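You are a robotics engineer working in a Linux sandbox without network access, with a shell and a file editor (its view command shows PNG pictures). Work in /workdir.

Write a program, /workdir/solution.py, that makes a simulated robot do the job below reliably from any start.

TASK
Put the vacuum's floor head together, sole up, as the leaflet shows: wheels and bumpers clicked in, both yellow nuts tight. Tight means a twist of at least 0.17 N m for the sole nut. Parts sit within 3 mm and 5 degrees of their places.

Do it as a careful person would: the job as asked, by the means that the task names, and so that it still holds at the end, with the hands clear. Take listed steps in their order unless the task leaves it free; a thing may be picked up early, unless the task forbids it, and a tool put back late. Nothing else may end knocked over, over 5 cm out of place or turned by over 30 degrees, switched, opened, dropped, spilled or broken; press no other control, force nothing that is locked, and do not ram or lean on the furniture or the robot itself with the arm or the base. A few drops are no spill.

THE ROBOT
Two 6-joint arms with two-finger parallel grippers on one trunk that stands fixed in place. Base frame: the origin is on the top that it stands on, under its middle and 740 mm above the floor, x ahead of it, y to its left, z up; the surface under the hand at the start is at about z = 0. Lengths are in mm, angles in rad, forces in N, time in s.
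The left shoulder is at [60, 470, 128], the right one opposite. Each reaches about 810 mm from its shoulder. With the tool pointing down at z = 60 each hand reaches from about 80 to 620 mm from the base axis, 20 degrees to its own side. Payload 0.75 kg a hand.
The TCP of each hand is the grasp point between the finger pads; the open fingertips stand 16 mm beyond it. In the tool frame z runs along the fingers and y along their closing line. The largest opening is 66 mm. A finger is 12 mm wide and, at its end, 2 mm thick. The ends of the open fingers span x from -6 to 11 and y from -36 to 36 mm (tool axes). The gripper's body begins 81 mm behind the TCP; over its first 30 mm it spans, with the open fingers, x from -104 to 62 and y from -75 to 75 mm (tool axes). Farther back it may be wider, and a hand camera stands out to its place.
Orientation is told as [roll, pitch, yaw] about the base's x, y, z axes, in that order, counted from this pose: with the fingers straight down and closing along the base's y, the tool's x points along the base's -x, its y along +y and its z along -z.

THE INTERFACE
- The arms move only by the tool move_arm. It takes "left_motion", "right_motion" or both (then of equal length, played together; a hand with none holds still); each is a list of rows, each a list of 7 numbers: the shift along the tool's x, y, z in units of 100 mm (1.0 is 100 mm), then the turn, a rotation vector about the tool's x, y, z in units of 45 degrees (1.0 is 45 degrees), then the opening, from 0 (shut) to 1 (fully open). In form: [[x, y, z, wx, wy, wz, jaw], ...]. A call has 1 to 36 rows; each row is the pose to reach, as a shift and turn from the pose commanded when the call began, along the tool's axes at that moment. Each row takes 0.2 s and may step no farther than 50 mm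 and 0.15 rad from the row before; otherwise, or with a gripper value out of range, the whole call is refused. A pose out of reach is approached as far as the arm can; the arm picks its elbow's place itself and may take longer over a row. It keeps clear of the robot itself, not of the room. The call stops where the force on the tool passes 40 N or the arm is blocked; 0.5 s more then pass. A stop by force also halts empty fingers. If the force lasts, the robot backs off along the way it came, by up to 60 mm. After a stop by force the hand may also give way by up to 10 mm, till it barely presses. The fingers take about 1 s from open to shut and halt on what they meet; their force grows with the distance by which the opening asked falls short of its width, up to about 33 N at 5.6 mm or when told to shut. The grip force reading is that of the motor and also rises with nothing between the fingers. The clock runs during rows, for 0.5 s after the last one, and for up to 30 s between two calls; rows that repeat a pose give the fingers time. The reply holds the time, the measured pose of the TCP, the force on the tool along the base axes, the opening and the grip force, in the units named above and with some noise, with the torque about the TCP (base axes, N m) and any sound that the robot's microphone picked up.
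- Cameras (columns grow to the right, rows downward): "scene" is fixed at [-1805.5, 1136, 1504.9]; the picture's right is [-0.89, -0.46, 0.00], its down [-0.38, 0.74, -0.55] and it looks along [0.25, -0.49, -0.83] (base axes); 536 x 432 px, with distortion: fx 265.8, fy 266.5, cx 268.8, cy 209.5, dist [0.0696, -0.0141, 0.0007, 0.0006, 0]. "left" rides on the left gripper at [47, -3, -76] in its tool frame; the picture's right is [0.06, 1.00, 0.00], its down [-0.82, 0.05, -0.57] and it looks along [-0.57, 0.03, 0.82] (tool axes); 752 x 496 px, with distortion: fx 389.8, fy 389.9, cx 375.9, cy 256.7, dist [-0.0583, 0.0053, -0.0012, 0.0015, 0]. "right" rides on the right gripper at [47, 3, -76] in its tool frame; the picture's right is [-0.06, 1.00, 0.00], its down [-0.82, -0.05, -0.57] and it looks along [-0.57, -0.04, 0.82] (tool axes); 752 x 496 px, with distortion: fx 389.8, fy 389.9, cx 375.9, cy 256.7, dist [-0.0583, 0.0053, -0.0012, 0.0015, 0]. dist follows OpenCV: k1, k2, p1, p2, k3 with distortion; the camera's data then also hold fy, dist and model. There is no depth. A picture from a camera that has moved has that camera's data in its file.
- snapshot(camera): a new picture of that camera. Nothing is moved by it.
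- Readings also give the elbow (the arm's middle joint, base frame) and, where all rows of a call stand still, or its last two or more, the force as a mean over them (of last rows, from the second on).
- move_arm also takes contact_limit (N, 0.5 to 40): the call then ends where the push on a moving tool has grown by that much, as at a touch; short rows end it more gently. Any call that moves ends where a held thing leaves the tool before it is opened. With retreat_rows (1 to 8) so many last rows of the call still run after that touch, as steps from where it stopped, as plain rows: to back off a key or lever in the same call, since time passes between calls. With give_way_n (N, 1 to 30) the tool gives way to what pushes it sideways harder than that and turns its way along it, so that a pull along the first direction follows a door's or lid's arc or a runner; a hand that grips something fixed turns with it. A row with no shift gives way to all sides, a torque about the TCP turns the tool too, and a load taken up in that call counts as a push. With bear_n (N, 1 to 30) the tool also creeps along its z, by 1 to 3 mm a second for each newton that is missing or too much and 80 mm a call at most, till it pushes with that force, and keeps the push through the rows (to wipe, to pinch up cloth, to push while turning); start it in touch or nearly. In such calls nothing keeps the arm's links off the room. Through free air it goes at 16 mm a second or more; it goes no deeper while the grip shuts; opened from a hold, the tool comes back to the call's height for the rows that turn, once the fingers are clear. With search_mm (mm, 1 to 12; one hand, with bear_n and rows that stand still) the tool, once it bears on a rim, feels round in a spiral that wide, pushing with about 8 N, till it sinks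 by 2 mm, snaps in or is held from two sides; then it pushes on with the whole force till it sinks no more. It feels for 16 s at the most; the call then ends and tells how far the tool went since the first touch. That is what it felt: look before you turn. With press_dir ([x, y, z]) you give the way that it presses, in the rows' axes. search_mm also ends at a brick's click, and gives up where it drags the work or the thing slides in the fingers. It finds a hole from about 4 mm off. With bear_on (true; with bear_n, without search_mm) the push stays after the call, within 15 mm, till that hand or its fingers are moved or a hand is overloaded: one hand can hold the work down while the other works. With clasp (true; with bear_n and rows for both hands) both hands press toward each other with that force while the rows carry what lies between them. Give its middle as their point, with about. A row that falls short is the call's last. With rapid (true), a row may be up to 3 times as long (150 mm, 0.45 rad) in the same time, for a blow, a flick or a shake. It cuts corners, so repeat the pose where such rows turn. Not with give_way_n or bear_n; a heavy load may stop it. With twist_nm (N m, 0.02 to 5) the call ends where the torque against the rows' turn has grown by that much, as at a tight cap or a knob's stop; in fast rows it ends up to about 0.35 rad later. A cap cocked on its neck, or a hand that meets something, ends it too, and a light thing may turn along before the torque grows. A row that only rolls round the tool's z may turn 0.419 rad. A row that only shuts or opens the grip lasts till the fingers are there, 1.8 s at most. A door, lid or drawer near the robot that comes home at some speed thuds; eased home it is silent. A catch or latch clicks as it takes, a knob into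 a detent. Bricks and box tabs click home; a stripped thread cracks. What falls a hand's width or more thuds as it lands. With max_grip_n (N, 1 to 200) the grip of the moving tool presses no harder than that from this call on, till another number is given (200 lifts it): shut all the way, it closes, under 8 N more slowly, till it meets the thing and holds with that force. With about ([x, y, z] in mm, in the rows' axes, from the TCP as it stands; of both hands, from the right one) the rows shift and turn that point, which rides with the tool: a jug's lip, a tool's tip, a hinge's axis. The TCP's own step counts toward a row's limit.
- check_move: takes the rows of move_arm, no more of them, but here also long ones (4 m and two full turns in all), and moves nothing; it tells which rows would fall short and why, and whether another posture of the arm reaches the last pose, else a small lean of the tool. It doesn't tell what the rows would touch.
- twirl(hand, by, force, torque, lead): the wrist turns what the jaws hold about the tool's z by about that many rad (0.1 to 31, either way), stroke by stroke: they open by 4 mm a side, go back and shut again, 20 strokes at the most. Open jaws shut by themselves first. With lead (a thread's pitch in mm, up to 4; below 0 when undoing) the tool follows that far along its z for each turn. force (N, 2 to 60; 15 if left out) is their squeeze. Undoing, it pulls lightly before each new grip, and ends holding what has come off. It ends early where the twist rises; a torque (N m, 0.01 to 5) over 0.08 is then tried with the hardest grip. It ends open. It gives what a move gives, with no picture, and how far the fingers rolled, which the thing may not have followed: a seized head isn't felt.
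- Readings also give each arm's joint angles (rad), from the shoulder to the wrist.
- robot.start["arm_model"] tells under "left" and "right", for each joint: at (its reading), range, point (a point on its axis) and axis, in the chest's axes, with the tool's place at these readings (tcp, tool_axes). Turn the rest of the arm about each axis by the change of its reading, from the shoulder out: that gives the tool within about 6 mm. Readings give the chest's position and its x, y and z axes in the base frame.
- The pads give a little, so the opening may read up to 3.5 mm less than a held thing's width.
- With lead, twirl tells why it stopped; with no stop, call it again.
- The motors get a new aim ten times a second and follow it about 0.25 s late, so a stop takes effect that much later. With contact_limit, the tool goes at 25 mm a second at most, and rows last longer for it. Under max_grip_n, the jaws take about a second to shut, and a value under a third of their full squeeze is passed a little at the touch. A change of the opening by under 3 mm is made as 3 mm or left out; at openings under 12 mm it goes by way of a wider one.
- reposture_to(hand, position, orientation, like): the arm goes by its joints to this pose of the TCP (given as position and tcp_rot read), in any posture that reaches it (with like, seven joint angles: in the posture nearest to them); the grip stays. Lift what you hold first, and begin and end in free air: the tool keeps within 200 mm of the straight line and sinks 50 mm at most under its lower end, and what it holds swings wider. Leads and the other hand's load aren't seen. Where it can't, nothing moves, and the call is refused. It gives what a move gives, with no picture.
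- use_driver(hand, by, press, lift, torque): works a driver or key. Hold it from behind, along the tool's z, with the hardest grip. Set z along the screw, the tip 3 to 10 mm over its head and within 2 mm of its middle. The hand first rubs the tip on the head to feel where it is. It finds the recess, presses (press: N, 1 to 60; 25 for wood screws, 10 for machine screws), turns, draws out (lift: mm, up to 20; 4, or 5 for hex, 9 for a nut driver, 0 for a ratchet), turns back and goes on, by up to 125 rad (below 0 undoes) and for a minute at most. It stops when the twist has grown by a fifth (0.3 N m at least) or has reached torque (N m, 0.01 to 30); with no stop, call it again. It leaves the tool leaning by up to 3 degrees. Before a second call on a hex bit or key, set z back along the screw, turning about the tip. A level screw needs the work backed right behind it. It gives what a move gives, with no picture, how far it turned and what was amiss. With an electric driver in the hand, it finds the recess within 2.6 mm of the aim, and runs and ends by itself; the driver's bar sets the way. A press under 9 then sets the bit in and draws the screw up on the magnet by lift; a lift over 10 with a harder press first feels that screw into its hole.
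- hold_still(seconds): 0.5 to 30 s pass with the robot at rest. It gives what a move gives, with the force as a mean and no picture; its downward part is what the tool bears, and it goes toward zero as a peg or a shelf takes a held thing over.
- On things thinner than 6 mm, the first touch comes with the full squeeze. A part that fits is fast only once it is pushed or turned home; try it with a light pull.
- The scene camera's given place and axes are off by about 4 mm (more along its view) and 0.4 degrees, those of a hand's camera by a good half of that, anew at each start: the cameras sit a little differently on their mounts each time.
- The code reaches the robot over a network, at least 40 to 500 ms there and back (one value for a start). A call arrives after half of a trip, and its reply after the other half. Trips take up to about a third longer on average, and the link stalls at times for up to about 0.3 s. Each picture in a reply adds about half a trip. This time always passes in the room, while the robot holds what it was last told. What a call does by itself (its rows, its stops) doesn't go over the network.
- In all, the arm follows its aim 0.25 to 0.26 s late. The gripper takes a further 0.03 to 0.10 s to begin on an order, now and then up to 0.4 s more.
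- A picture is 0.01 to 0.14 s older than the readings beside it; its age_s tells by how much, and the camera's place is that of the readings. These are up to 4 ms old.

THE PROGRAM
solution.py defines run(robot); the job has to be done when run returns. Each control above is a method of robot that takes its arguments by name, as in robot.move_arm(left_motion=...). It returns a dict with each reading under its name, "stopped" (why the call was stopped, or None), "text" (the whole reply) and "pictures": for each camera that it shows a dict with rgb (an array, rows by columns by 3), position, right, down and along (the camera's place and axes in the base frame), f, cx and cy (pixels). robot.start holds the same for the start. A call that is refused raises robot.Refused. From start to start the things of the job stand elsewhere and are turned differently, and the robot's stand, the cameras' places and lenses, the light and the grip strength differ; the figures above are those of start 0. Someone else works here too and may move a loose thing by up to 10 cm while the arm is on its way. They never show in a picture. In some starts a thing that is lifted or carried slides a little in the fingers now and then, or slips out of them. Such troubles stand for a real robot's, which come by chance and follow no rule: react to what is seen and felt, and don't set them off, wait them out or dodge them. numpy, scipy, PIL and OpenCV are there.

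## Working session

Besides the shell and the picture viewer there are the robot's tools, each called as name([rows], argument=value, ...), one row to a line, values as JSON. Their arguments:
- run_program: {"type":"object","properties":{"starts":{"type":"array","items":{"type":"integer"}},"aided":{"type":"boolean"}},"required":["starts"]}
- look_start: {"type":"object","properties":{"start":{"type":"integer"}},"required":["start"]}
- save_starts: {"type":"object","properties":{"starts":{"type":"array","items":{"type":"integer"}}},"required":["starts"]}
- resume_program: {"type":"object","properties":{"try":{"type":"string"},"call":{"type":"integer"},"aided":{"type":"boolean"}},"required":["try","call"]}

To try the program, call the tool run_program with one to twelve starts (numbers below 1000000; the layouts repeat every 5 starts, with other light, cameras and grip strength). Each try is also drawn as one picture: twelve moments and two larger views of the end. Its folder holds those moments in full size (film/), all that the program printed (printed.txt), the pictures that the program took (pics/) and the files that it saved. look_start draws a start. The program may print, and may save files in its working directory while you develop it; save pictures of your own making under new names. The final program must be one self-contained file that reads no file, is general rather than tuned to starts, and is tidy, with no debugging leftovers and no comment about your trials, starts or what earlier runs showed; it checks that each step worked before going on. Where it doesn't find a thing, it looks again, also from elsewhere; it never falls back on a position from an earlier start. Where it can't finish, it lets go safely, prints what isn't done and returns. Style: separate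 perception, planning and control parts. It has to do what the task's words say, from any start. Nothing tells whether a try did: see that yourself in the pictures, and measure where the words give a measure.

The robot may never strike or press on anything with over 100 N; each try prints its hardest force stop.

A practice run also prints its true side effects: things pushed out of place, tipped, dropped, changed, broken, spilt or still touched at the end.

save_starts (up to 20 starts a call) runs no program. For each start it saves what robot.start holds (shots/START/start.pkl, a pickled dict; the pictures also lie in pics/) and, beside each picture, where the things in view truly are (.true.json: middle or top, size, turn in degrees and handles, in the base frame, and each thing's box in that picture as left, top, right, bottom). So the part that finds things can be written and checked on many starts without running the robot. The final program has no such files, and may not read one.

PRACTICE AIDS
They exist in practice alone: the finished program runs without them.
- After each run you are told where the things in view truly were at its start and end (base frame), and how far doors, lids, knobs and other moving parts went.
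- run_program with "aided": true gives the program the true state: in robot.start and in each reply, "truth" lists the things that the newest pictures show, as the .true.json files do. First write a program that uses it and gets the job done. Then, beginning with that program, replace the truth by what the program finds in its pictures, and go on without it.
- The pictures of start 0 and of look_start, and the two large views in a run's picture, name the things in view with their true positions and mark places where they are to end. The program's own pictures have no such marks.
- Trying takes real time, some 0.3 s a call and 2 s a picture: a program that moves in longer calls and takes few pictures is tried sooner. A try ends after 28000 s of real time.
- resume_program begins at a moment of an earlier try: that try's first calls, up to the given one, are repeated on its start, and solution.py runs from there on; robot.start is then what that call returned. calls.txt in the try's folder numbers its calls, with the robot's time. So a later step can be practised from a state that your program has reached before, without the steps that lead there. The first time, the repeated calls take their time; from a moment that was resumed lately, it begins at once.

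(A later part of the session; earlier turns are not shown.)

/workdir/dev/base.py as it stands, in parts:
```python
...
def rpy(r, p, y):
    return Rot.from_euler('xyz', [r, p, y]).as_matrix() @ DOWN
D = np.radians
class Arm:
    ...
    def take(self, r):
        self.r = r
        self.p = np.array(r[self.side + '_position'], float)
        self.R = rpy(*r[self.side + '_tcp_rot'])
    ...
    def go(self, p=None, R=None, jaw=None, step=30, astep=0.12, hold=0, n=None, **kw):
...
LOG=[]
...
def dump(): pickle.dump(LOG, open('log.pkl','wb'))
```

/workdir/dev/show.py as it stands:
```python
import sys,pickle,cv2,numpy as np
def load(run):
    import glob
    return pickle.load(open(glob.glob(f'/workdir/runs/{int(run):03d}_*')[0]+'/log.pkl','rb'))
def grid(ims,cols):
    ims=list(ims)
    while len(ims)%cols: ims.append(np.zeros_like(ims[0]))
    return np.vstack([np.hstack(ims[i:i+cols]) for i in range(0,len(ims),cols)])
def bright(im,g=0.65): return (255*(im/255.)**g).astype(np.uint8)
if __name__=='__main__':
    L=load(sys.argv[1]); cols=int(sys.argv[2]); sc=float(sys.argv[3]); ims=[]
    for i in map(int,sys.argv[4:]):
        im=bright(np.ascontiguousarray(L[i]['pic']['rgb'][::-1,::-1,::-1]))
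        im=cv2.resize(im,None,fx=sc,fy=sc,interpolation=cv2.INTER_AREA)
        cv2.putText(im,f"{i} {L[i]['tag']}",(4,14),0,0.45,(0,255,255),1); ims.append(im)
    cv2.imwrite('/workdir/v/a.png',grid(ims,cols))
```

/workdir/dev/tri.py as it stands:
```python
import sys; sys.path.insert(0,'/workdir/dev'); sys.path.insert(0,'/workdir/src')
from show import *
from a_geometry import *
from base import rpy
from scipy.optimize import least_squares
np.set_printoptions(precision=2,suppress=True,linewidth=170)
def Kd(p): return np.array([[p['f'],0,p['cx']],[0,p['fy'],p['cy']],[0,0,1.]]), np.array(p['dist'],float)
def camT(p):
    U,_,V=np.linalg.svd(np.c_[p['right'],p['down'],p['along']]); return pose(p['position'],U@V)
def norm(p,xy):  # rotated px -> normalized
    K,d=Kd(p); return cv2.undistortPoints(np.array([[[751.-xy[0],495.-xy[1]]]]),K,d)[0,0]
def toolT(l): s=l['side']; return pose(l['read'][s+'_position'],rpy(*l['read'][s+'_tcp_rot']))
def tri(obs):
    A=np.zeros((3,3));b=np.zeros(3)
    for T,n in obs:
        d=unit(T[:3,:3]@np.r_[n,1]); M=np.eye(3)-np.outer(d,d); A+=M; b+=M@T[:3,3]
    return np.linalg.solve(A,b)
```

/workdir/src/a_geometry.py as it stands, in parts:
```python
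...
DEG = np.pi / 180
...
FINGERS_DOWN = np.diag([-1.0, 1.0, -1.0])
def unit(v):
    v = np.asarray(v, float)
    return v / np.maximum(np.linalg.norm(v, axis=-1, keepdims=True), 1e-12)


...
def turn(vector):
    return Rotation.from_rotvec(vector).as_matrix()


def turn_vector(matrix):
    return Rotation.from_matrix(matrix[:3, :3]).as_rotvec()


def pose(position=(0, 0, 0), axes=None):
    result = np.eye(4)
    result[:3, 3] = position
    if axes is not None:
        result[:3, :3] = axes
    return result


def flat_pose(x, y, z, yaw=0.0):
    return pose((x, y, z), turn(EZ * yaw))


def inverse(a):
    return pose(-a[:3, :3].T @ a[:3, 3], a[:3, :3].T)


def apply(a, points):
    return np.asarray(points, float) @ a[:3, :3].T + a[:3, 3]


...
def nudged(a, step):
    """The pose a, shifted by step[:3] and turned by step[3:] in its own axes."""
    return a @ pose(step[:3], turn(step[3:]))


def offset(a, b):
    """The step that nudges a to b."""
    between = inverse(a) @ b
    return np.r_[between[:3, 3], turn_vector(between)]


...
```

View /workdir/v/a.png

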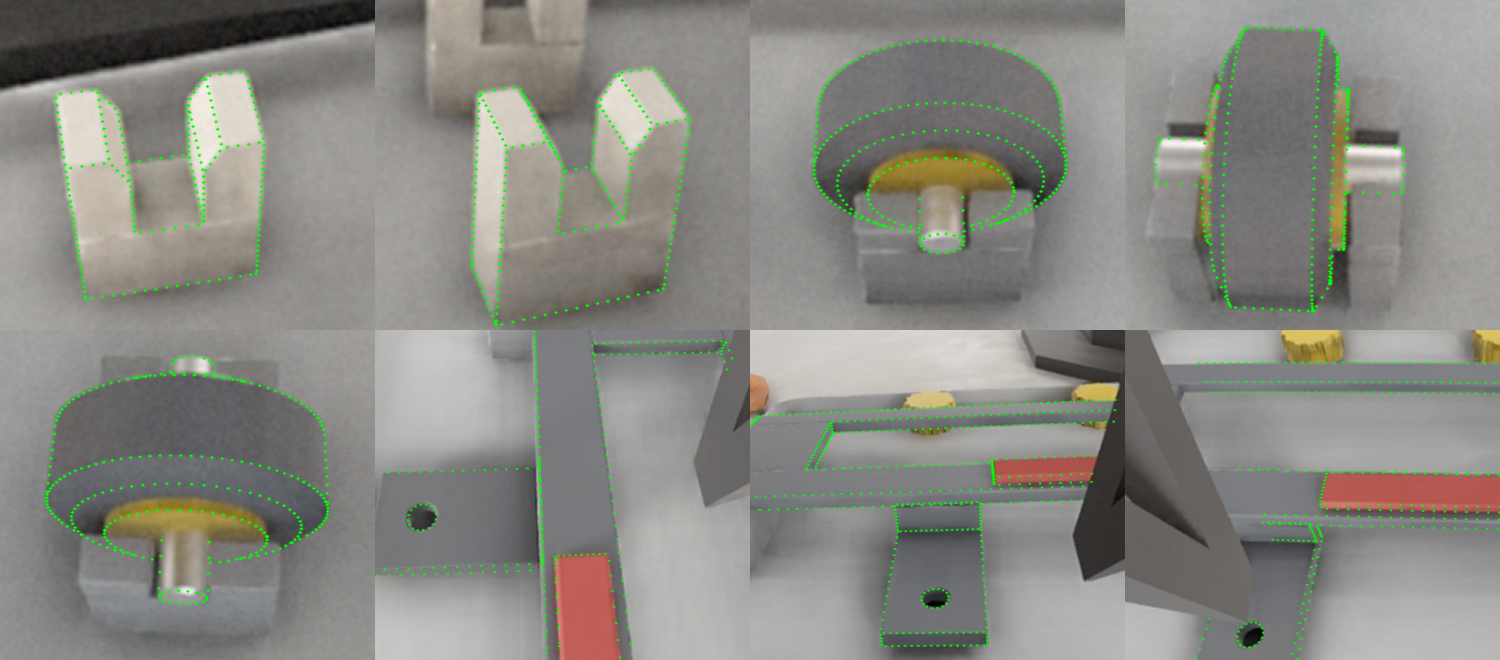

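```bash
cd /workdir
cat > dev/kin.py <<'EOF'
from tri import *
AM=pickle.load(open('/workdir/shots/0/start.pkl','rb'))['arm_model']
IDX=[0,1,3,4,5,6]
def fk(side,q,frames=False):
    m=AM[side]; T=pose((0,0,128)); F=[]
    for k,a in zip(IDX,q):
        p=np.array(m['point'][k]); ax=unit(m['axis'][k]); F.append((apply(T,p),T[:3,:3]@ax))
        T=T@pose(p)@pose(axes=turn(ax*(a-m['at'][k])))@pose(-p)
    U,_,V=np.linalg.svd(np.array(m['tool_axes']).T)
    T=T@pose(m['tcp'],U@V)
    return (T,F) if frames else T
def jac(side,q):
    T,F=fk(side,q,True)
    return np.array([np.r_[np.cross(a,T[:3,3]-p),a] for p,a in F]).T
def ik(side,T,q):
    q=np.array(q,float)
    for _ in range(12):
        A=fk(side,q); q+=np.linalg.solve(jac(side,q),np.r_[T[:3,3]-A[:3,3],turn_vector(T[:3,:3]@A[:3,:3].T)]).clip(-.3,.3)
    return q
def qread(l): return np.array(l['read'][l['side']+'_joint angles'])[IDX]
EOF
cat > /tmp/t4.py <<'EOF'
import sys,time; sys.path.insert(0,'/workdir/dev')
from kin import *
L=load(5); L4=load(4)
ls=[L[i] for i in list(range(11))+list(range(21,26))]+[L4[i] for i in (3,4,5,12,13)]
vs,par=pickle.load(open('/tmp/shellviews3.pkl','rb'))
S=flat_pose(126.5,-6.2,0,-88*DEG)
for side in('right','left'):
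  for l,v in zip(ls,vs):
    if l['side']!=side: continue
    M=inverse(toolT(l))@camT(l['pic']); Tt=S@inverse(v[0])@inverse(M); q=qread(l); Tr=toolT(l)
    print(side[0],q,'dq',(ik(side,Tt,q)-ik(side,Tr,q))/DEG,'dp',Tt[:3,3]-Tr[:3,3],'dr',turn_vector(Tt[:3,:3]@Tr[:3,:3].T)/DEG)
EOF
python3 /tmp/t4.py
```

```text
r [ 1.42  0.16  1.89 -0.01  1.09  1.43] dq [ 0.08  0.29  0.05 -3.15  0.53  0.26] dp [ 8.85 -3.61 -1.79] dr [-1.27 -2.63  1.28]
r [ 1.49  0.16  1.92 -0.01  1.06  1.5 ] dq [-0.1   0.25  0.01 -2.8   0.76  0.  ] dp [ 8.95 -3.59 -1.33] dr [-1.22 -2.36  1.25]
r [ 1.32  0.2   1.87 -0.01  1.06  1.33] dq [-0.06  0.45 -0.2  -2.86  0.71  0.03] dp [ 8.53 -3.8  -1.77] dr [-1.54 -2.21  1.25]
r [ 1.36  0.13  1.98 -0.01  1.04  0.59] dq [-0.2   0.85 -0.74 -2.97  0.7  -0.04] dp [10.26 -0.81 -1.67] dr [-1.32 -2.33  1.35]
r [ 1.38  0.13  1.98 -0.01  1.04 -0.17] dq [ 0.01  1.29 -1.28 -2.82  0.76  0.11] dp [ 9.11  2.28 -2.04] dr [-1.2  -2.25  1.32]
r [ 1.23  0.13  1.96 -0.    1.04 -0.34] dq [ 0.13  1.48 -1.57 -2.77  0.82  0.23] dp [ 8.86  2.44 -2.07] dr [-1.49 -2.03  1.26]
r [ 1.2  -0.15  2.42  0.33  0.49 -0.63] dq [-0.13  1.22 -1.18 -2.59  0.78 -0.06] dp [ 4.99  1.33 -2.44] dr [-1.39 -1.45  1.76]
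r [ 1.26  0.18  1.89 -0.    1.05 -1.7 ] dq [ 0.7   1.21 -1.14 -2.23  0.63  0.53] dp [ 3.1   2.65 -2.66] dr [-1.24 -1.66  1.23]
r [ 1.35  0.07  1.93 -0.    1.15  0.3 ] dq [-0.22  1.08 -1.01 -2.78  0.71 -0.19] dp [10.62  0.43 -1.64] dr [-1.32 -2.29  1.12]
r [ 1.4   0.17  1.9  -0.01  1.05  2.89] dq [ 0.77  0.08  0.42 -2.83  0.36  0.85] dp [ 2.9  -4.21 -2.2 ] dr [-1.23 -2.29  1.29]
r [ 1.26  0.24  1.8  -0.    1.08  2.75] dq [ 0.76  0.22  0.13 -2.79  0.62  0.88] dp [ 2.35 -3.86 -1.9 ] dr [-1.64 -2.09  1.14]
r [1.34 0.48 1.04 0.24 1.7  1.36] dq [ 0.23  0.31  0.18 -2.89  0.49  0.15] dp [ 7.25 -3.78 -5.44] dr [-1.63 -2.6   0.06]
r [ 1.36  0.47  1.31 -0.    1.38  1.36] dq [ 0.16  0.38 -0.09 -2.74  0.58  0.15] dp [ 7.55 -3.34 -2.47] dr [-1.41 -2.45  0.56]
r [ 1.34  0.29  1.61 -0.01  1.26 -0.22] dq [ 0.3   1.4  -1.47 -2.92  0.74  0.53] dp [ 8.32  2.68 -2.83] dr [-1.27 -2.56  0.68]
l [ 1.45  0.17  1.88 -0.01  1.08  1.45] dq [ 0.86  1.36 -1.51 -2.97  1.01  5.1 ] dp [ 4.02 -3.91 -1.67] dr [ 1.01 -2.57  2.89]
l [ 1.5   0.17  1.9  -0.01  1.07  1.5 ] dq [ 0.72  1.34 -1.69 -2.63  1.22  4.88] dp [ 3.72 -4.44 -0.79] dr [ 0.89 -2.31  2.94]
l [ 1.41  0.15  1.96 -0.01  1.06 -0.15] dq [ 1.09  0.79 -0.54 -2.49 -0.11  5.18] dp [ 1.25 -2.91 -2.33] dr [ 0.34 -2.27  2.8 ]
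l [ 1.25  0.15  1.95 -0.01  1.05 -0.32] dq [ 1.06  0.71 -0.45 -2.35 -0.14  5.06] dp [ 1.24 -2.38 -2.31] dr [ 0.63 -1.98  2.81]
l [ 1.42  0.22  1.84 -0.01  1.08  2.9 ] dq [ 0.45  0.95 -1.02 -2.54  1.01  4.52] dp [ 4.99 -0.95 -1.55] dr [ 1.14 -2.14  2.89]
l [ 1.33  0.26  1.63 -0.01  1.25 -0.24] dq [ 1.    0.66 -0.42 -2.43 -0.11  5.12] dp [ 1.28 -2.25 -2.51] dr [ 0.53 -2.25  3.35]
l [ 1.36  0.46  1.32 -0.01  1.37 -1.75] dq [ 0.55  0.47 -0.34 -1.94  0.45  4.47] dp [ 1.99  0.52 -2.05] dr [ 0.85 -1.81  3.53]
```

```bash
cd /workdir; cat > /tmp/t4.py <<'EOF'
import sys,time; sys.path.insert(0,'/workdir/dev')
from kin import *
L=load(5); L4=load(4)
ls=[L[i] for i in list(range(11))+list(range(21,26))]+[L4[i] for i in (3,4,5,12,13)]
vs,par=pickle.load(open('/tmp/shellviews3.pkl','rb'))
Ms={l['side']:inverse(toolT(l))@camT(l['pic']) for l in (L[5],L[42])}
qs=[ik(l['side'],camT(l['pic'])@inverse(Ms[l['side']]),qread(l)) for l in ls]
def res(x,pr=False):
    S=flat_pose(126.5+x[24],-6.2+x[25],0,(-88+x[26])*DEG); r=[]
    for l,v,q in zip(ls,vs,qs):
        side=l['side']; y=x[:12] if side=='left' else x[12:24]
        T=fk(side,q+y[:6]*DEG); M=nudged(np.eye(4),y[6:]*[1,1,1,DEG,DEG,DEG])@Ms[side]
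        Tt=S@inverse(v[0])@inverse(M)
        e=np.r_[Tt[:3,3]-T[:3,3],turn_vector(Tt[:3,:3]@T[:3,:3].T)/DEG]
        if pr: print(side[0],e,'dq',(ik(side,Tt,q)-q)/DEG-y[:6])
        r+=list(e/[.3,.3,.3,.15,.15,.15])
    return np.r_[r,x/([1,1,1,3,3,3,2,2,3,.3,.3,.3]*2+[1,1,.5])]
s=least_squares(res,np.zeros(27)); res(s.x,True); print(s.x[:12],s.x[12:24],s.x[24:])
for k,side in enumerate(('left','right')): print((nudged(np.eye(4),s.x[12*k+6:12*k+12]*[1,1,1,DEG,DEG,DEG])@Ms[side])[:3,3])
EOF
python3 /tmp/t4.py
```

```text
r [-0.03  0.01 -0.06 -0.04 -0.25  0.06] dq [ 0.14  0.01  0.01 -0.29 -0.01  0.22]
r [ 0.03  0.01  0.37 -0.14  0.06 -0.03] dq [-0.03  0.05 -0.16  0.07  0.25 -0.05]
r [ 0.02 -0.1   0.17 -0.09  0.01  0.01] dq [-0.    0.02 -0.06 -0.    0.13 -0.02]
r [-0.   -0.04 -0.01 -0.07 -0.02  0.  ] dq [ 0.02  0.03 -0.04 -0.04  0.07  0.03]
r [ 0.11  0.05 -0.19 -0.1   0.04 -0.03] dq [-0.03  0.09 -0.08  0.03  0.1  -0.02]
r [ 0.1   0.29 -0.13 -0.07  0.06 -0.05] dq [-0.02  0.11 -0.13  0.04  0.1   0.01]
r [ 0.14 -0.16 -0.51 -0.03 -0.28 -0.1 ] dq [ 0.19  0.01  0.11 -0.63 -0.29  0.7 ]
r [ 0.09 -0.06 -0.39  0.08  0.29 -0.03] dq [-0.17  0.03  0.03  0.34 -0.07 -0.31]
r [-0.03 -0.01 -0.01 -0.05  0.13  0.02] dq [-0.06  0.04 -0.06  0.13  0.08 -0.15]
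r [-0.03 -0.22  0.    0.05 -0.2   0.03] dq [ 0.1  -0.08  0.12 -0.22 -0.11  0.18]
r [-0.07  0.1   0.51 -0.06 -0.13 -0.05] dq [ 0.09 -0.02 -0.08 -0.16  0.12  0.2 ]
l [ 0.08  0.13  0.04  0.17 -0.1  -0.03] dq [ 0.05  0.07 -0.1  -0.13  0.2   0.07]
l [-0.07 -0.14  0.88  0.16  0.18  0.05] dq [-0.08  0.04 -0.26  0.21  0.38 -0.14]
l [ 0.02  0.2  -0.68 -0.05 -0.02 -0.  ] dq [ 0.    0.01  0.14 -0.02 -0.19  0.02]
l [-0.16 -0.1  -0.6  -0.06  0.03 -0.02] dq [ 0.    0.04  0.08  0.05 -0.16 -0.03]
l [ 0.21  0.13  0.2  -0.03 -0.18 -0.02] dq [ 0.06 -0.06  0.05 -0.2  -0.04  0.13]
r [-0.21  0.17  0.22  0.17  0.02  0.07] dq [ 0.01 -0.1   0.11  0.04 -0.17 -0.09]
r [0.09 0.11 0.34 0.03 0.11 0.05] dq [-0.05  0.01 -0.08  0.12  0.06 -0.13]
r [-0.11  0.19 -0.4  -0.01 -0.08 -0.15] dq [ 0.06  0.06 -0.   -0.08 -0.05  0.23]
l [-0.14 -0.   -0.43 -0.05  0.01  0.06] dq [ 0.01 -0.01  0.1   0.02 -0.13  0.07]
l [ 0.12 -0.51  0.58  0.1   0.05 -0.03] dq [-0.01  0.16 -0.38  0.03  0.33 -0.06]
[ 0.83  0.88 -1.02 -2.39  0.71  4.33 -0.94 -1.87  0.82 -0.11 -0.4  -0.04] [ 0.72  0.6  -0.2  -2.71  0.44  1.22 -2.97 -3.04 -0.67  0.12 -0.1   0.01] [-1.51 -0.57 -0.47]
[ 47.57  -5.4  -74.35]
[ 44.24  -0.19 -75.93]
```

```bash
cd /workdir
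cat > dev/e3.py <<'EOF'

def run(robot):
    L, R = Arm(robot, 'left'), Arm(robot, 'right')
    R.go([230,-250,200], rpy(0,0,D(90)))
    def rec(tag): LOG.append(dict(tag=tag,side='left',cp=L.cp.copy(),cR=L.cR.copy(),p=L.p.copy(),R=L.R.copy(),read={k:v for k,v in L.r.items() if k not in('pictures','truth')}))
    for P0 in ([125,100,70],[135,-100,70]):
        P0=np.array(P0,float); R0=rpy(0,0,D(-90))
        L.go(P0+[0,0,40],R0); rec('arrive')
        L.go(P0,R0); rec('arrive')
        for k in range(4):
            L.take(robot.hold_still(seconds=1)); rec('wait')
        for k in range(2):
            L.take(robot.hold_still(seconds=5)); rec('wait5')
        for ax in range(3):
            for d in [1,2,3,4,5,6,5,4,3,2,1,0,-1,-2,-3,0]:
                L.go(P0+np.eye(3)[ax]*d); rec('step%d'%ax)
        for k in range(3):
            L.go(hold=5); rec('hold')
    dump()
EOF
cat dev/base.py dev/e3.py > solution.py
```

```text
(no output)
```

run_program(starts=[0])

```text
start 0: the program ran to its end; ended at 156 s after 119 calls; force stops 0; side effects: none; picture: runs/006_start0/film.png
truly, at the start (base frame, mm): floor head shell middle [162.0, -5.0, 18.0], turned -88.0 degrees; brush roll middle [141.0, 234.0, 26.0], turned 3.0 degrees; sole plate middle [164.0, -252.0, 19.0], turned 0.0 degrees; rubber bumper middle [247.0, 318.0, 16.0], turned -87.0 degrees; floor head leaflet middle [464.0, 52.0, 133.0], turned -85.0 degrees; yellow tea towel middle [454.0, 401.0, 28.0], its own corners [[438.0, 371.0, 1.0], [396.0, 317.0, 8.0], [480.0, 339.0, 1.0], [473.0, 569.0, 1.0]], 21% lying open; sole plate tray middle [164.0, -271.0, 11.0], turned -90.0 degrees; brush roll tray middle [139.0, 278.0, 15.0], turned -87.0 degrees; orange t-shirt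 middle [424.0, -354.0, 35.0], its own corners (two of the hem, then the upper outer ends) [[322.0, -374.0, 2.0], [415.0, -390.0, 2.0], [498.0, -423.0, 3.0], [388.0, -259.0, 1.0]], the middle of its top edge [527.0, -322.0, 9.0], 23% lying open
truly, at the end (base frame, mm): floor head shell middle [162.0, -5.0, 18.0], turned -88.0 degrees; bearing block middle [41.0, 329.0, 19.0], turned -92.0 degrees; bearing block middle [43.0, 284.0, 19.0], turned -82.0 degrees; brush roll middle [141.0, 234.0, 26.0], turned 3.0 degrees; sole plate middle [164.0, -252.0, 19.0], turned 0.0 degrees; rear wheel middle [116.0, 317.0, 26.0], turned -87.0 degrees; rear wheel middle [181.0, 320.0, 26.0], turned -87.0 degrees; rubber bumper middle [247.0, 318.0, 16.0], turned -87.0 degrees; sole plate tray middle [164.0, -271.0, 11.0], turned -90.0 degrees; orange t-shirt middle [424.0, -354.0, 35.0], its own corners (two of the hem, then the upper outer ends) [[322.0, -374.0, 2.0], [415.0, -390.0, 2.0], [498.0, -423.0, 3.0], [388.0, -259.0, 1.0]], the middle of its top edge [527.0, -322.0, 9.0], 23% lying open; floor head leaflet middle [464.0, 52.0, 133.0], turned -85.0 degrees; brush roll tray middle [139.0, 278.0, 15.0], turned -87.0 degrees; hook tray middle [363.0, -67.0, -314.0], turned -90.0 degrees
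```

```bash
cd /workdir; python3 - <<'EOF'
import sys; sys.path.insert(0,'/workdir/dev')
from kin import *
L=load(6)
for l in L[:59]+L[59:67]:
    q=qread(l); 
    print(l['tag'],l['read']['time'],l['cp'],l['p'],(ik('left',pose(l['p'],l['R']),q)-ik('left',pose(l['cp'],l['cR']),q))/DEG,l['read']['left_wrist_force'])
EOF
```

```text
arrive 7.1 [125. 100. 110.] [126.5 103.1 111.2] [-0.14 -0.46  0.37 -0.34  0.27  0.37] [-1.2, 8.8, -0.2]
arrive 8.2 [125. 100.  70.] [126.9  98.6  74.3] [-0.09 -0.43 -0.32 -0.35  0.17  0.18] [1.6, -3.0, 5.0]
wait 10.0 [125. 100.  70.] [126.8  98.7  73.4] [-0.06 -0.31 -0.3  -0.37  0.14  0.22] [-0.5, -1.7, 5.7]
wait 11.8 [125. 100.  70.] [126.8  99.   73. ] [-0.06 -0.25 -0.29 -0.39  0.19  0.23] [0.2, -1.2, 5.6]
wait 13.5 [125. 100.  70.] [126.7  99.4  72.5] [-0.06 -0.28 -0.14 -0.39  0.07  0.23] [0.2, 0.3, 4.8]
wait 15.3 [125. 100.  70.] [126.6  99.6  72.2] [-0.04 -0.22 -0.16 -0.41  0.14  0.26] [-0.1, 0.3, 4.5]
wait5 21.1 [125. 100.  70.] [127.1  99.8  71.6] [-0.05 -0.17 -0.11 -0.55  0.07  0.32] [-0.2, 3.7, 1.9]
wait5 26.8 [125. 100.  70.] [126.9  99.8  71.1] [-0.01 -0.06 -0.15 -0.58  0.12  0.25] [-0.4, 4.4, 0.4]
step0 27.8 [126. 100.  70.] [126.9  99.8  71.1] [ 0.14 -0.09 -0.11 -0.58  0.11  0.4 ] [-0.8, 1.7, 3.4]
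step0 28.8 [127. 100.  70.] [127.6 100.   71. ] [ 0.18 -0.12 -0.04 -0.58  0.07  0.56] [0.0, -0.5, 3.8]
step0 29.8 [128. 100.  70.] [128.6 100.2  70.9] [ 0.17 -0.15  0.02 -0.58  0.04  0.67] [-1.8, 3.9, 2.8]
step0 30.8 [129. 100.  70.] [129.5 100.4  70.9] [ 0.18 -0.18  0.07 -0.58  0.03  0.67] [-1.7, 3.8, 2.2]
step0 31.8 [130. 100.  70.] [130.4 100.4  70.8] [ 0.2  -0.18  0.08 -0.58  0.01  0.69] [-1.4, 2.4, 1.9]
step0 32.7 [131. 100.  70.] [130.9 100.8  70.7] [ 0.26 -0.25  0.21 -0.58 -0.05  0.64] [-1.1, 5.6, 1.6]
step0 33.7 [130. 100.  70.] [131.  100.7  70.6] [ 0.1  -0.19  0.14 -0.58 -0.04  0.59] [-2.9, 5.0, 1.2]
step0 34.7 [129. 100.  70.] [131.  100.7  70.6] [-0.04 -0.09  0.01 -0.6   0.11  0.46] [0.0, 3.0, 1.7]
step0 35.7 [128. 100.  70.] [130.2 100.6  70.6] [-0.07 -0.07 -0.02 -0.6   0.12  0.32] [1.2, -0.6, 2.5]
step0 36.7 [127. 100.  70.] [129.4 100.6  70.3] [-0.1  -0.04 -0.01 -0.6   0.07  0.29] [0.1, -1.3, 2.2]
step0 37.6 [126. 100.  70.] [127.8 100.1  70.4] [ 0.01  0.01 -0.11 -0.6   0.12  0.39] [0.6, -0.2, 3.1]
step0 38.6 [125. 100.  70.] [127.  100.1  70.1] [-0.02  0.05 -0.09 -0.6   0.07  0.37] [0.3, -2.5, 2.7]
step0 39.6 [124. 100.  70.] [126.  100.1  70. ] [-0.02  0.06 -0.08 -0.6   0.05  0.37] [0.7, -2.6, 3.5]
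step0 40.6 [123. 100.  70.] [125.1 100.2  70.1] [-0.03  0.1  -0.16 -0.62  0.2   0.37] [-0.1, -1.9, 1.7]
step0 41.6 [122. 100.  70.] [125.  100.3  70. ] [-0.17  0.12 -0.16 -0.62  0.19  0.23] [1.4, -1.2, 1.5]
step0 42.5 [125. 100.  70.] [125.4 100.5  69.9] [ 0.22  0.02 -0.   -0.62  0.13  0.61] [-0.3, -2.8, 1.5]
step1 43.5 [125. 101.  70.] [125.5 100.9  69.4] [ 0.16  0.21 -0.17 -0.5   0.17  0.62] [-0.4, -6.5, 2.8]
step1 44.5 [125. 102.  70.] [125.5 101.9  68.5] [ 0.18  0.42 -0.27 -0.55  0.29  0.66] [1.1, -6.4, 3.2]
step1 45.5 [125. 103.  70.] [125.5 102.8  67.7] [ 0.2   0.58 -0.32 -0.57  0.29  0.69] [0.8, -8.2, 3.1]
step1 46.5 [125. 104.  70.] [126.2 103.4  67.1] [ 0.1   0.72 -0.38 -0.57  0.22  0.59] [-0.2, -9.2, 1.8]
step1 47.5 [125. 105.  70.] [126.  104.8  66. ] [ 0.14  0.85 -0.32 -0.6   0.2   0.65] [2.0, -10.3, 1.3]
step1 48.5 [125. 106.  70.] [126.1 106.3  64.6] [ 0.07  1.01 -0.24 -0.51  0.15  0.53] [1.1, -11.3, 0.7]
step1 49.4 [125. 105.  70.] [126.1 106.5  64.5] [ 0.03  0.82  0.04 -0.51  0.05  0.5 ] [1.4, -10.0, -0.2]
step1 50.4 [125. 104.  70.] [126.1 106.5  64.5] [ 0.01  0.66  0.27 -0.51 -0.02  0.47] [-0.5, 0.1, -2.7]
step1 51.4 [125. 103.  70.] [126.1 106.4  64.7] [-0.02  0.49  0.46 -0.51 -0.05  0.45] [-1.7, 3.8, -2.5]
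step1 52.4 [125. 102.  70.] [126.4 105.5  65.6] [-0.02  0.29  0.55 -0.61 -0.12  0.49] [-2.7, 9.0, -2.9]
step1 53.4 [125. 101.  70.] [126.6 104.3  66.6] [-0.07  0.11  0.59 -0.56 -0.2   0.42] [-0.8, 9.9, -2.3]
step1 54.3 [125. 100.  70.] [126.8 103.3  67. ] [-0.1   0.04  0.6  -0.55 -0.2   0.38] [-1.5, 10.9, -2.1]
step1 55.3 [125.  99.  70.] [126.6 101.4  68.8] [-0.01 -0.12  0.44 -0.63 -0.12  0.4 ] [-1.6, 12.6, -2.7]
step1 56.3 [125.  98.  70.] [126.7 100.5  69.8] [-0.04 -0.29  0.47 -0.61 -0.09  0.36] [-1.5, 12.1, -0.6]
step1 57.4 [125.  97.  70.] [126.6 100.   70. ] [-0.03 -0.4   0.57 -0.61 -0.09  0.36] [-1.4, 13.0, -1.5]
step1 58.4 [125. 100.  70.] [126.9  98.6  70.4] [ 0.03  0.26 -0.46 -0.6   0.22  0.42] [0.3, -0.9, 3.3]
step2 59.4 [125. 100.  71.] [126.8  98.7  70.3] [ 0.04  0.34 -0.33 -0.6   0.02  0.43] [0.6, -0.8, 1.2]
step2 60.3 [125. 100.  72.] [126.7  99.1  70.3] [ 0.05  0.4  -0.19 -0.61 -0.12  0.44] [-1.3, 3.5, -1.4]
step2 61.3 [125. 100.  73.] [126.7  99.8  70.4] [ 0.05  0.43 -0.04 -0.63 -0.19  0.45] [0.2, 3.1, -1.8]
step2 62.3 [125. 100.  74.] [126.6 100.3  70.5] [ 0.01  0.56 -0.04 -0.55 -0.08  0.37] [-0.4, 1.7, -2.3]
step2 63.3 [125. 100.  75.] [126.4 100.6  70.6] [ 0.04  0.62  0.07 -0.56 -0.2   0.4 ] [-0.1, -1.4, -2.6]
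step2 64.2 [125. 100.  76.] [126.3 101.4  70.6] [ 0.05  0.7   0.17 -0.6  -0.15  0.43] [0.9, 4.0, -4.4]
step2 65.2 [125. 100.  75.] [126.4 101.3  70.8] [ 0.04  0.62  0.03 -0.6   0.07  0.42] [0.7, -1.8, -1.5]
step2 66.2 [125. 100.  74.] [126.4 101.2  70.8] [ 0.04  0.55 -0.08 -0.6   0.26  0.42] [0.2, -2.3, -1.2]
step2 67.2 [125. 100.  73.] [126.4 101.   70.9] [ 0.04  0.42 -0.14 -0.58  0.33  0.41] [-0.6, 1.8, 0.5]
step2 68.2 [125. 100.  72.] [126.5  99.6  70.9] [ 0.06  0.39 -0.32 -0.59  0.24  0.44] [1.0, -3.9, 3.6]
step2 69.2 [125. 100.  71.] [126.5  99.7  70.8] [ 0.06  0.29 -0.37 -0.59  0.4   0.44] [0.8, -3.3, 2.6]
step2 70.2 [125. 100.  70.] [126.8  99.8  70. ] [ 0.03  0.2  -0.28 -0.63  0.28  0.43] [1.3, -6.1, 3.8]
step2 71.1 [125. 100.  69.] [126.5  99.7  69.4] [ 0.03  0.08 -0.19 -0.54  0.15  0.39] [1.8, -4.3, 4.4]
step2 72.1 [125. 100.  68.] [126.5  99.7  69. ] [ 0.03  0.02 -0.25 -0.54  0.26  0.39] [1.8, -5.1, 4.4]
step2 73.1 [125. 100.  67.] [126.6  99.8  68.2] [ 0.01 -0.08 -0.15 -0.52  0.15  0.36] [0.2, -5.0, 5.4]
step2 74.1 [125. 100.  70.] [126.3 100.4  68.2] [ 0.06  0.22  0.08 -0.56 -0.15  0.31] [-0.1, 0.7, -0.6]
hold 76.0 [125. 100.  70.] [126.2 100.5  68.2] [ 0.07  0.2   0.11 -0.56 -0.16  0.32] [0.2, 0.9, -0.1]
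hold 78.0 [125. 100.  70.] [126.1 100.5  68.2] [ 0.08  0.2   0.11 -0.56 -0.16  0.34] [1.0, 1.2, -0.1]
hold 80.0 [125. 100.  70.] [126.1 100.6  68.1] [ 0.12  0.22  0.1  -0.63 -0.13  0.41] [-0.3, 1.4, -0.5]
arrive 82.2 [ 135. -100.  110.] [135.8 -97.1 106.2] [ 0.09 -1.16  3.   -0.61 -1.23 -0.03] [-2.6, 25.6, -4.2]
arrive 83.4 [ 135. -100.   70.] [135.7 -98.   54. ] [ 0.1   2.14 -1.04 -0.55  0.85 -0.05] [3.0, -29.6, 5.6]
wait 85.2 [ 135. -100.   70.] [135.8 -98.4  54. ] [ 0.08  1.96 -0.7  -0.52  0.46 -0.  ] [4.0, -26.7, 3.4]
wait 86.9 [ 135. -100.   70.] [135.8 -98.4  54. ] [ 0.08  1.96 -0.7  -0.52  0.46 -0.  ] [3.5, -23.4, 2.4]
wait 88.7 [ 135. -100.   70.] [135.8 -98.3  54.1] [ 0.08  1.92 -0.63 -0.52  0.44 -0.01] [2.8, -20.0, 0.9]
wait 90.5 [ 135. -100.   70.] [135.8 -98.3  54.2] [ 0.08  1.83 -0.48 -0.51  0.32 -0.06] [1.9, -17.8, 0.5]
wait5 96.2 [ 135. -100.   70.] [135.8 -98.2  54.6] [ 0.07  1.78 -0.47 -0.51  0.35 -0.06] [1.8, -13.3, -0.4]
wait5 102.0 [ 135. -100.   70.] [135.9 -98.2  55.4] [ 0.1   1.58 -0.24 -0.61  0.19 -0.04] [1.8, -9.2, -0.6]
```

```bash
cd /workdir
cat > dev/base2.py <<'EOF'
import pickle
IDX=[0,1,3,4,5,6]
def rpy(r,p,y): return Rotation.from_euler('xyz',[r,p,y]).as_matrix()@FINGERS_DOWN
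LOG=[]
def dump(): pickle.dump(LOG, open('log.pkl','wb'))
class Arm:
    def __init__(s,robot,side):
        s.robot,s.side=robot,side; s.m=robot.start['arm_model'][side]; s.take(robot.start); s.C=pose(s.T[:3,3],FINGERS_DOWN); s.jaw=1.0
    def take(s,r):
        s.r=r; s.T=pose(r[s.side+'_position'],rpy(*r[s.side+'_tcp_rot'])); s.q=s.ik(s.T,np.array(r[s.side+'_joint angles'])[IDX])
    def fk(s,q,frames=False):
        m=s.m; T=pose((0,0,128)); F=[]
        for k,a in zip(IDX,q):
            p=np.array(m['point'][k]); ax=unit(m['axis'][k]); F.append((apply(T,p),T[:3,:3]@ax))
            T=T@pose(p)@pose(axes=turn(ax*(a-m['at'][k])))@pose(-p)
        U,_,V=np.linalg.svd(np.array(m['tool_axes']).T); T=T@pose(m['tcp'],U@V)
        return (T,F) if frames else T
    def jac(s,q):
        T,F=s.fk(q,True); return np.array([np.r_[np.cross(a,T[:3,3]-p),a] for p,a in F]).T
    def ik(s,T,q=None):
        q=np.array(s.q if q is None else q,float)
        for _ in range(30):
            A=s.fk(q); d=np.linalg.solve(s.jac(q),np.r_[T[:3,3]-A[:3,3],turn_vector(T[:3,:3]@A[:3,:3].T)]); q+=d.clip(-.3,.3)
            if abs(d).max()<1e-6: break
        return q
    def play(s,Ts,**kw):
        rows=[list(offset(s.C,T)/([100]*3+[np.pi/4]*3))+[s.jaw] for T in Ts]
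        s.take(s.robot.move_arm(**{s.side+'_motion':rows},**kw)); s.C=Ts[-1]
    def go(s,T,n=None,**kw):
        d=offset(s.C,T); n=n or int(max(np.linalg.norm(d[:3])/30,np.linalg.norm(d[3:])/.12))+1
        s.play([nudged(s.C,d*k/n) for k in range(1,n+1)],**kw)
    def rec(s,tag,pic=False,**kw):
        e=dict(tag=tag,side=s.side,C=s.C,T=s.T,q=s.q,qc=s.ik(s.C),read={k:v for k,v in s.r.items() if k not in('pictures','truth')},**kw)
        if pic:
            r=s.robot.snapshot(camera=s.side); e.update(pic=r['pictures'][s.side],truth=r.get('truth'))
        LOG.append(e)
EOF
cat > dev/e4.py <<'EOF'
def run(robot):
    L, R = Arm(robot, 'left'), Arm(robot, 'right')
    R.go(pose([230,-250,200], rpy(0,0,90*DEG)))
    band=np.array([.2,.9,.5,.6,.25,.7])*DEG*[1,1,-1,1,1,1]
    rng=np.random.default_rng(1)
    P0=np.array([125,100,90.])
    L.go(pose(P0+[0,0,30],rpy(0,0,-90*DEG)))
    pats={'a':np.linspace(4,0,20)*(-1)**np.arange(20),'b':np.r_[np.linspace(2.5,.8,15)*(-1)**np.arange(15),0],'c':np.r_[np.repeat(np.linspace(1.8,.4,10)*(-1)**np.arange(10),2),0]}
    for name,pat in pats.items():
        for k in range(8):
            T=pose(P0+rng.uniform(-6,6,3),rpy(*(rng.uniform(-1,1,3)*DEG+[0,0,-90*DEG]))); q=L.ik(T)
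            L.play([T]+[L.fk(q+a*band) for a in pat]); L.rec(name)
    for amp in (1,1.5,2,3,4):
        for sg in (1,-1):
            L.play([L.fk(q+a*band*amp*sg) for a in (-.5,1,-1,1,0)]); L.rec('amp%s'%amp)
    L.jaw=0
    L.go(pose([300,130,90],rpy(0,0,-90*DEG)))
    L.go(pose([300,130,30],rpy(0,0,-90*DEG))); L.rec('above')
    L.go(pose([300,130,10],rpy(0,0,-90*DEG)),n=10,contact_limit=4); L.rec('touch'); print(L.r['text'])
    L.C=L.T
    q=L.q.copy(); J=L.jac(q); K=np.array([43,265,227,78,37,10.4])*1000
    for F in (0,5,10,15,20,25,15,5,0):
        L.go(L.fk(q+J.T@np.array([0,0,-F,0,0,0])/K),n=4); L.rec('press%d'%F)
    L.go(pose(L.C[:3,3]+[0,0,20],L.C[:3,:3])); q=L.ik(L.C)
    L.play([L.fk(q+a*band) for a in pats['a']]); L.rec('after')
    L.go(pose(L.C[:3,3]-[0,0,16],L.C[:3,:3])); L.rec('near')
    L.play([L.C]*15,bear_n=20); L.rec('bear'); print(L.r['text'])
    L.play([L.C]*3); L.rec('still')
    L.go(pose(L.C[:3,3]+[0,0,40],L.C[:3,:3])); q=L.ik(L.C)
    L.play([L.fk(q+a*band) for a in pats['a']]); L.rec('after')
    dump()
EOF
cat src/a_geometry.py dev/base2.py dev/e4.py > solution.py
```

```text
(no output)
```

run_program(starts=[0,6], aided=true)

```text
start 0: the program crashed; ended at 7 s after 3 calls; force stops 0; side effects: none; picture: runs/007_start0/film.png
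truly, at the start (base frame, mm): floor head shell middle [162.0, -5.0, 18.0], turned -88.0 degrees; brush roll middle [141.0, 234.0, 26.0], turned 3.0 degrees; sole plate middle [164.0, -252.0, 19.0], turned 0.0 degrees; rubber bumper middle [247.0, 318.0, 16.0], turned -87.0 degrees; floor head leaflet middle [464.0, 52.0, 133.0], turned -85.0 degrees; yellow tea towel middle [454.0, 401.0, 28.0], its own corners [[438.0, 371.0, 1.0], [396.0, 317.0, 8.0], [480.0, 339.0, 1.0], [473.0, 569.0, 1.0]], 21% lying open; sole plate tray middle [164.0, -271.0, 11.0], turned -90.0 degrees; brush roll tray middle [139.0, 278.0, 15.0], turned -87.0 degrees; orange t-shirt middle [424.0, -354.0, 35.0], its own corners (two of the hem, then the upper outer ends) [[322.0, -374.0, 2.0], [415.0, -390.0, 2.0], [498.0, -423.0, 3.0], [388.0, -259.0, 1.0]], the middle of its top edge [527.0, -322.0, 9.0], 23% lying open
truly, at the end (base frame, mm): floor head shell middle [162.0, -5.0, 18.0], turned -88.0 degrees; bearing block middle [41.0, 329.0, 19.0], turned -92.0 degrees; bearing block middle [43.0, 284.0, 19.0], turned -82.0 degrees; brush roll middle [141.0, 234.0, 26.0], turned 3.0 degrees; sole plate middle [164.0, -252.0, 19.0], turned 0.0 degrees; rear wheel middle [116.0, 317.0, 26.0], turned -87.0 degrees; rear wheel middle [181.0, 320.0, 26.0], turned -87.0 degrees; rubber bumper middle [247.0, 318.0, 16.0], turned -87.0 degrees; sole plate tray middle [164.0, -271.0, 11.0], turned -90.0 degrees; brush roll tray middle [139.0, 278.0, 15.0], turned -87.0 degrees; orange t-shirt middle [424.0, -354.0, 35.0], its own corners (two of the hem, then the upper outer ends) [[322.0, -374.0, 2.0], [415.0, -390.0, 2.0], [498.0, -423.0, 3.0], [388.0, -259.0, 1.0]], the middle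 of its top edge [527.0, -322.0, 9.0], 23% lying open; floor head leaflet middle [464.0, 52.0, 133.0], turned -85.0 degrees; yellow tea towel middle [454.0, 401.0, 28.0], its own corners [[438.0, 371.0, 1.0], [396.0, 317.0, 8.0], [480.0, 339.0, 1.0], [473.0, 569.0, 1.0]], 21% lying open
Traceback (most recent call last):
  File "solution.py", line 232, in run
    L.play([T]+[L.fk(q+a*band) for a in pat]); L.rec(name)
    ~~~~~~^^^^^^^^^^^^^^^^^^^^^^^^^^^^^^^^^^^
  File "solution.py", line 212, in play
    s.take(s.robot.move_arm(**{s.side+'_motion':rows},**kw)); s.C=Ts[-1]
           ~~~~~~~~~~~~~~~~^^^^^^^^^^^^^^^^^^^^^^^^^^^^^^^^
Refused: row 3 steps farther than a row can; nothing moved

start 6: the program crashed; ended at 8 s after 3 calls; force stops 0; side effects: none; picture: runs/007_start6/film.png
truly, at the start (base frame, mm): floor head shell middle [171.0, 28.0, 18.0], turned -96.0 degrees; brush roll middle [142.0, 233.0, 26.0], turned 1.0 degrees; sole plate middle [137.0, -230.0, 19.0], turned 7.0 degrees; rubber bumper middle [250.0, 315.0, 16.0], turned -89.0 degrees; floor head leaflet middle [447.0, 14.0, 133.0], turned -94.0 degrees; yellow tea towel middle [454.0, 400.0, 28.0], its own corners [[438.0, 371.0, 1.0], [396.0, 317.0, 8.0], [480.0, 339.0, 1.0], [473.0, 569.0, 1.0]], 21% lying open; sole plate tray middle [139.0, -248.0, 11.0], turned -83.0 degrees; brush roll tray middle [140.0, 278.0, 15.0], turned -89.0 degrees; orange t-shirt middle [424.0, -354.0, 35.0], its own corners (two of the hem, then the upper outer ends) [[322.0, -375.0, 2.0], [415.0, -391.0, 2.0], [498.0, -423.0, 3.0], [387.0, -259.0, 1.0]], the middle of its top edge [527.0, -322.0, 9.0], 23% lying open
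truly, at the end (base frame, mm): floor head shell middle [171.0, 28.0, 18.0], turned -96.0 degrees; bearing block middle [44.0, 330.0, 19.0], turned -94.0 degrees; bearing block middle [45.0, 285.0, 19.0], turned -84.0 degrees; brush roll middle [142.0, 233.0, 26.0], turned 1.0 degrees; sole plate middle [137.0, -230.0, 19.0], turned 7.0 degrees; rear wheel middle [119.0, 317.0, 26.0], turned -89.0 degrees; rear wheel middle [184.0, 319.0, 26.0], turned -89.0 degrees; sole nut middle [206.0, -309.0, 11.0], turned 97.0 degrees; rubber bumper middle [250.0, 315.0, 16.0], turned -89.0 degrees; brush roll tray middle [140.0, 278.0, 15.0], turned -89.0 degrees; sole plate tray middle [139.0, -248.0, 11.0], turned -83.0 degrees; orange t-shirt middle [424.0, -354.0, 35.0], its own corners (two of the hem, then the upper outer ends) [[322.0, -375.0, 2.0], [415.0, -391.0, 2.0], [498.0, -423.0, 3.0], [387.0, -259.0, 1.0]], the middle of its top edge [527.0, -322.0, 9.0], 23% lying open; floor head leaflet middle [447.0, 14.0, 133.0], turned -94.0 degrees; yellow tea towel middle [454.0, 400.0, 28.0], its own corners [[438.0, 371.0, 1.0], [396.0, 317.0, 8.0], [480.0, 339.0, 1.0], [473.0, 569.0, 1.0]], 21% lying open
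Traceback (most recent call last):
  File "solution.py", line 232, in run
    L.play([T]+[L.fk(q+a*band) for a in pat]); L.rec(name)
    ~~~~~~^^^^^^^^^^^^^^^^^^^^^^^^^^^^^^^^^^^
  File "solution.py", line 212, in play
    s.take(s.robot.move_arm(**{s.side+'_motion':rows},**kw)); s.C=Ts[-1]
           ~~~~~~~~~~~~~~~~^^^^^^^^^^^^^^^^^^^^^^^^^^^^^^^^
Refused: row 3 steps farther than a row can; nothing moved
```

```bash
cd /workdir; ls runs; python3 - <<'EOF'
import sys; sys.path.insert(0,'/workdir/dev')
from kin import *
for run in (7,8):
  L=load(run)
  for t in 'abc':
    e=np.array([np.r_[l['T'][:3,3]-l['C'][:3,3],(l['q']-l['qc'])/DEG] for l in L if l['tag']==t]); print(t,e.mean(0),e.std(0))
  for l in (L[24:] if run==7 else L[34:]):
    print(l['tag'],l['T'][:3,3],l['T'][:3,3]-l['C'][:3,3],(l['q']-l['qc'])/DEG,l['read']['left_wrist_force'])
EOF
```

```text
002_start1
003_start0
004_start0
005_start0
006_start0
007_start0
007_start6Traceback (most recent call last):
  File "<stdin>", line 4, in <module>
  File "/workdir/dev/show.py", line 4, in load
    return pickle.load(open(glob.glob(f'/workdir/runs/{int(run):03d}_*')[0]+'/log.pkl','rb'))
                       ~~~~^^^^^^^^^^^^^^^^^^^^^^^^^^^^^^^^^^^^^^^^^^^^^^^^^^^^^^^^^^^^^^^^^
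FileNotFoundError: [Errno 2] No such file or directory: '/workdir/runs/007_start6/log.pkl'
```

```bash
cd /workdir; sed -i 's/np.linspace(4,0,20)/np.linspace(3,0,20)/; s/np.linspace(2.5,.8,15)/np.linspace(2.2,.8,15)/; s/(1,1.5,2,3,4)/(1,1.5,2,2.5,3)/' dev/e4.py; cat src/a_geometry.py dev/base2.py dev/e4.py > solution.py; python3 - <<'EOF'
import re
s=open('/workdir/dev/show.py').read()
s=s.replace("def load(run):","def load(run,st='*'):").replace("_*')[0]","_start{st}')[0]")
open('/workdir/dev/show.py','w').write(s)
EOF
```

```text
(no output)
```

run_program(starts=[0], aided=true)

```text
start 0: the program ran to its end; ended at 178 s after 55 calls; force stops 0; side effects: none; picture: runs/008_start0/film.png
truly, at the start (base frame, mm): floor head shell middle [162.0, -5.0, 18.0], turned -88.0 degrees; brush roll middle [141.0, 234.0, 26.0], turned 3.0 degrees; sole plate middle [164.0, -252.0, 19.0], turned 0.0 degrees; rubber bumper middle [247.0, 318.0, 16.0], turned -87.0 degrees; floor head leaflet middle [464.0, 52.0, 133.0], turned -85.0 degrees; yellow tea towel middle [454.0, 401.0, 28.0], its own corners [[438.0, 371.0, 1.0], [396.0, 317.0, 8.0], [480.0, 339.0, 1.0], [473.0, 569.0, 1.0]], 21% lying open; sole plate tray middle [164.0, -271.0, 11.0], turned -90.0 degrees; brush roll tray middle [139.0, 278.0, 15.0], turned -87.0 degrees; orange t-shirt middle [424.0, -354.0, 35.0], its own corners (two of the hem, then the upper outer ends) [[322.0, -374.0, 2.0], [415.0, -390.0, 2.0], [498.0, -423.0, 3.0], [388.0, -259.0, 1.0]], the middle of its top edge [527.0, -322.0, 9.0], 23% lying open
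truly, at the end (base frame, mm): floor head shell middle [162.0, -5.0, 18.0], turned -88.0 degrees; bearing block middle [41.0, 329.0, 19.0], turned -92.0 degrees; bearing block middle [43.0, 284.0, 19.0], turned -82.0 degrees; brush roll middle [141.0, 234.0, 26.0], turned 3.0 degrees; sole plate middle [164.0, -252.0, 19.0], turned 0.0 degrees; rear wheel middle [116.0, 317.0, 26.0], turned -87.0 degrees; rear wheel middle [181.0, 320.0, 26.0], turned -87.0 degrees; rubber bumper middle [247.0, 318.0, 16.0], turned -87.0 degrees; floor head leaflet middle [464.0, 52.0, 133.0], turned -85.0 degrees; sole plate tray middle [164.0, -271.0, 11.0], turned -90.0 degrees; brush roll tray middle [139.0, 278.0, 15.0], turned -87.0 degrees; orange t-shirt middle [424.0, -354.0, 35.0], its own corners (two of the hem, then the upper outer ends) [[322.0, -374.0, 2.0], [415.0, -390.0, 2.0], [498.0, -423.0, 3.0], [388.0, -259.0, 1.0]], the middle of its top edge [527.0, -322.0, 9.0], 23% lying open; yellow tea towel middle [454.0, 401.0, 28.0], its own corners [[438.0, 371.0, 1.0], [396.0, 317.0, 8.0], [480.0, 339.0, 1.0], [473.0, 569.0, 1.0]], 21% lying open; roller tray middle [363.0, 117.0, -314.0], turned -90.0 degrees; hook tray middle [363.0, -67.0, -314.0], turned -90.0 degrees
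time: 146.0
left_position: [299.9, 130.0, 17.3]
left_tcp_rot: [-0.002, 0.002, -1.569]
left_wrist_force: [4.5, -5.0, 0.6]
left_ft_torque: [0.02, -0.08, -0.03]
left_finger_gap: 0.0
left_gripper_force: 23.2
left_joint angles: [0.956, 0.382, 0.0, 1.778, 0.0, 0.983, -0.613]
left_elbow: [156.3, 333.0, 384.0]
right_position: [230.4, -250.7, 204.6]
right_tcp_rot: [0.005, 0.003, 1.573]
right_wrist_force: [0.1, 0.7, -0.1]
right_ft_torque: [0.0, 0.03, 0.02]
right_finger_gap: 66.0
right_gripper_force: 0.1
right_joint angles: [0.908, -0.26, 0.0, 1.927, 0.002, 1.482, -0.665]
right_elbow: [48.1, -486.0, 432.9]
left joints allow a turn about the tool's z of: [2.443, -3.665]
chest position: [-0.2, -0.1, 128.0]
chest axes: [[1.0, 0.0, 0.0], [0.0, 1.0, 0.0], [0.0, 0.0, 1.0]]
stopped in row 10 (left hand): the force on the tool changed by as much as was asked; the commanded pose now lies on the row's line, as far along as the tool got
time: 170.9
left_position: [300.0, 129.7, 16.9]
left_tcp_rot: [0.005, 0.0, -1.576]
left_wrist_force: [-2.7, 5.1, 24.2]
left_mean force: [-1.88, 2.9, 21.28]
left_ft_torque: [0.38, 0.32, -0.02]
left_finger_gap: 0.0
left_gripper_force: 22.5
left_joint angles: [0.958, 0.38, 0.0, 1.782, -0.005, 0.976, -0.614]
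left_elbow: [155.8, 332.9, 384.0]
right_position: [230.4, -250.8, 204.7]
right_tcp_rot: [0.005, 0.003, 1.573]
right_wrist_force: [0.3, 0.7, 0.2]
right_mean force: [0.14, 0.15, 0.08]
right_ft_torque: [-0.02, 0.03, 0.04]
right_finger_gap: 66.0
right_gripper_force: 0.0
right_joint angles: [0.908, -0.26, 0.0, 1.927, 0.002, 1.482, -0.665]
right_elbow: [48.1, -486.0, 432.9]
left joints allow a turn about the tool's z of: [2.443, -3.665]
chest position: [-0.2, -0.1, 128.0]
chest axes: [[1.0, 0.0, 0.0002], [0.0, 1.0, 0.0001], [-0.0002, -0.0001, 1.0]]
```

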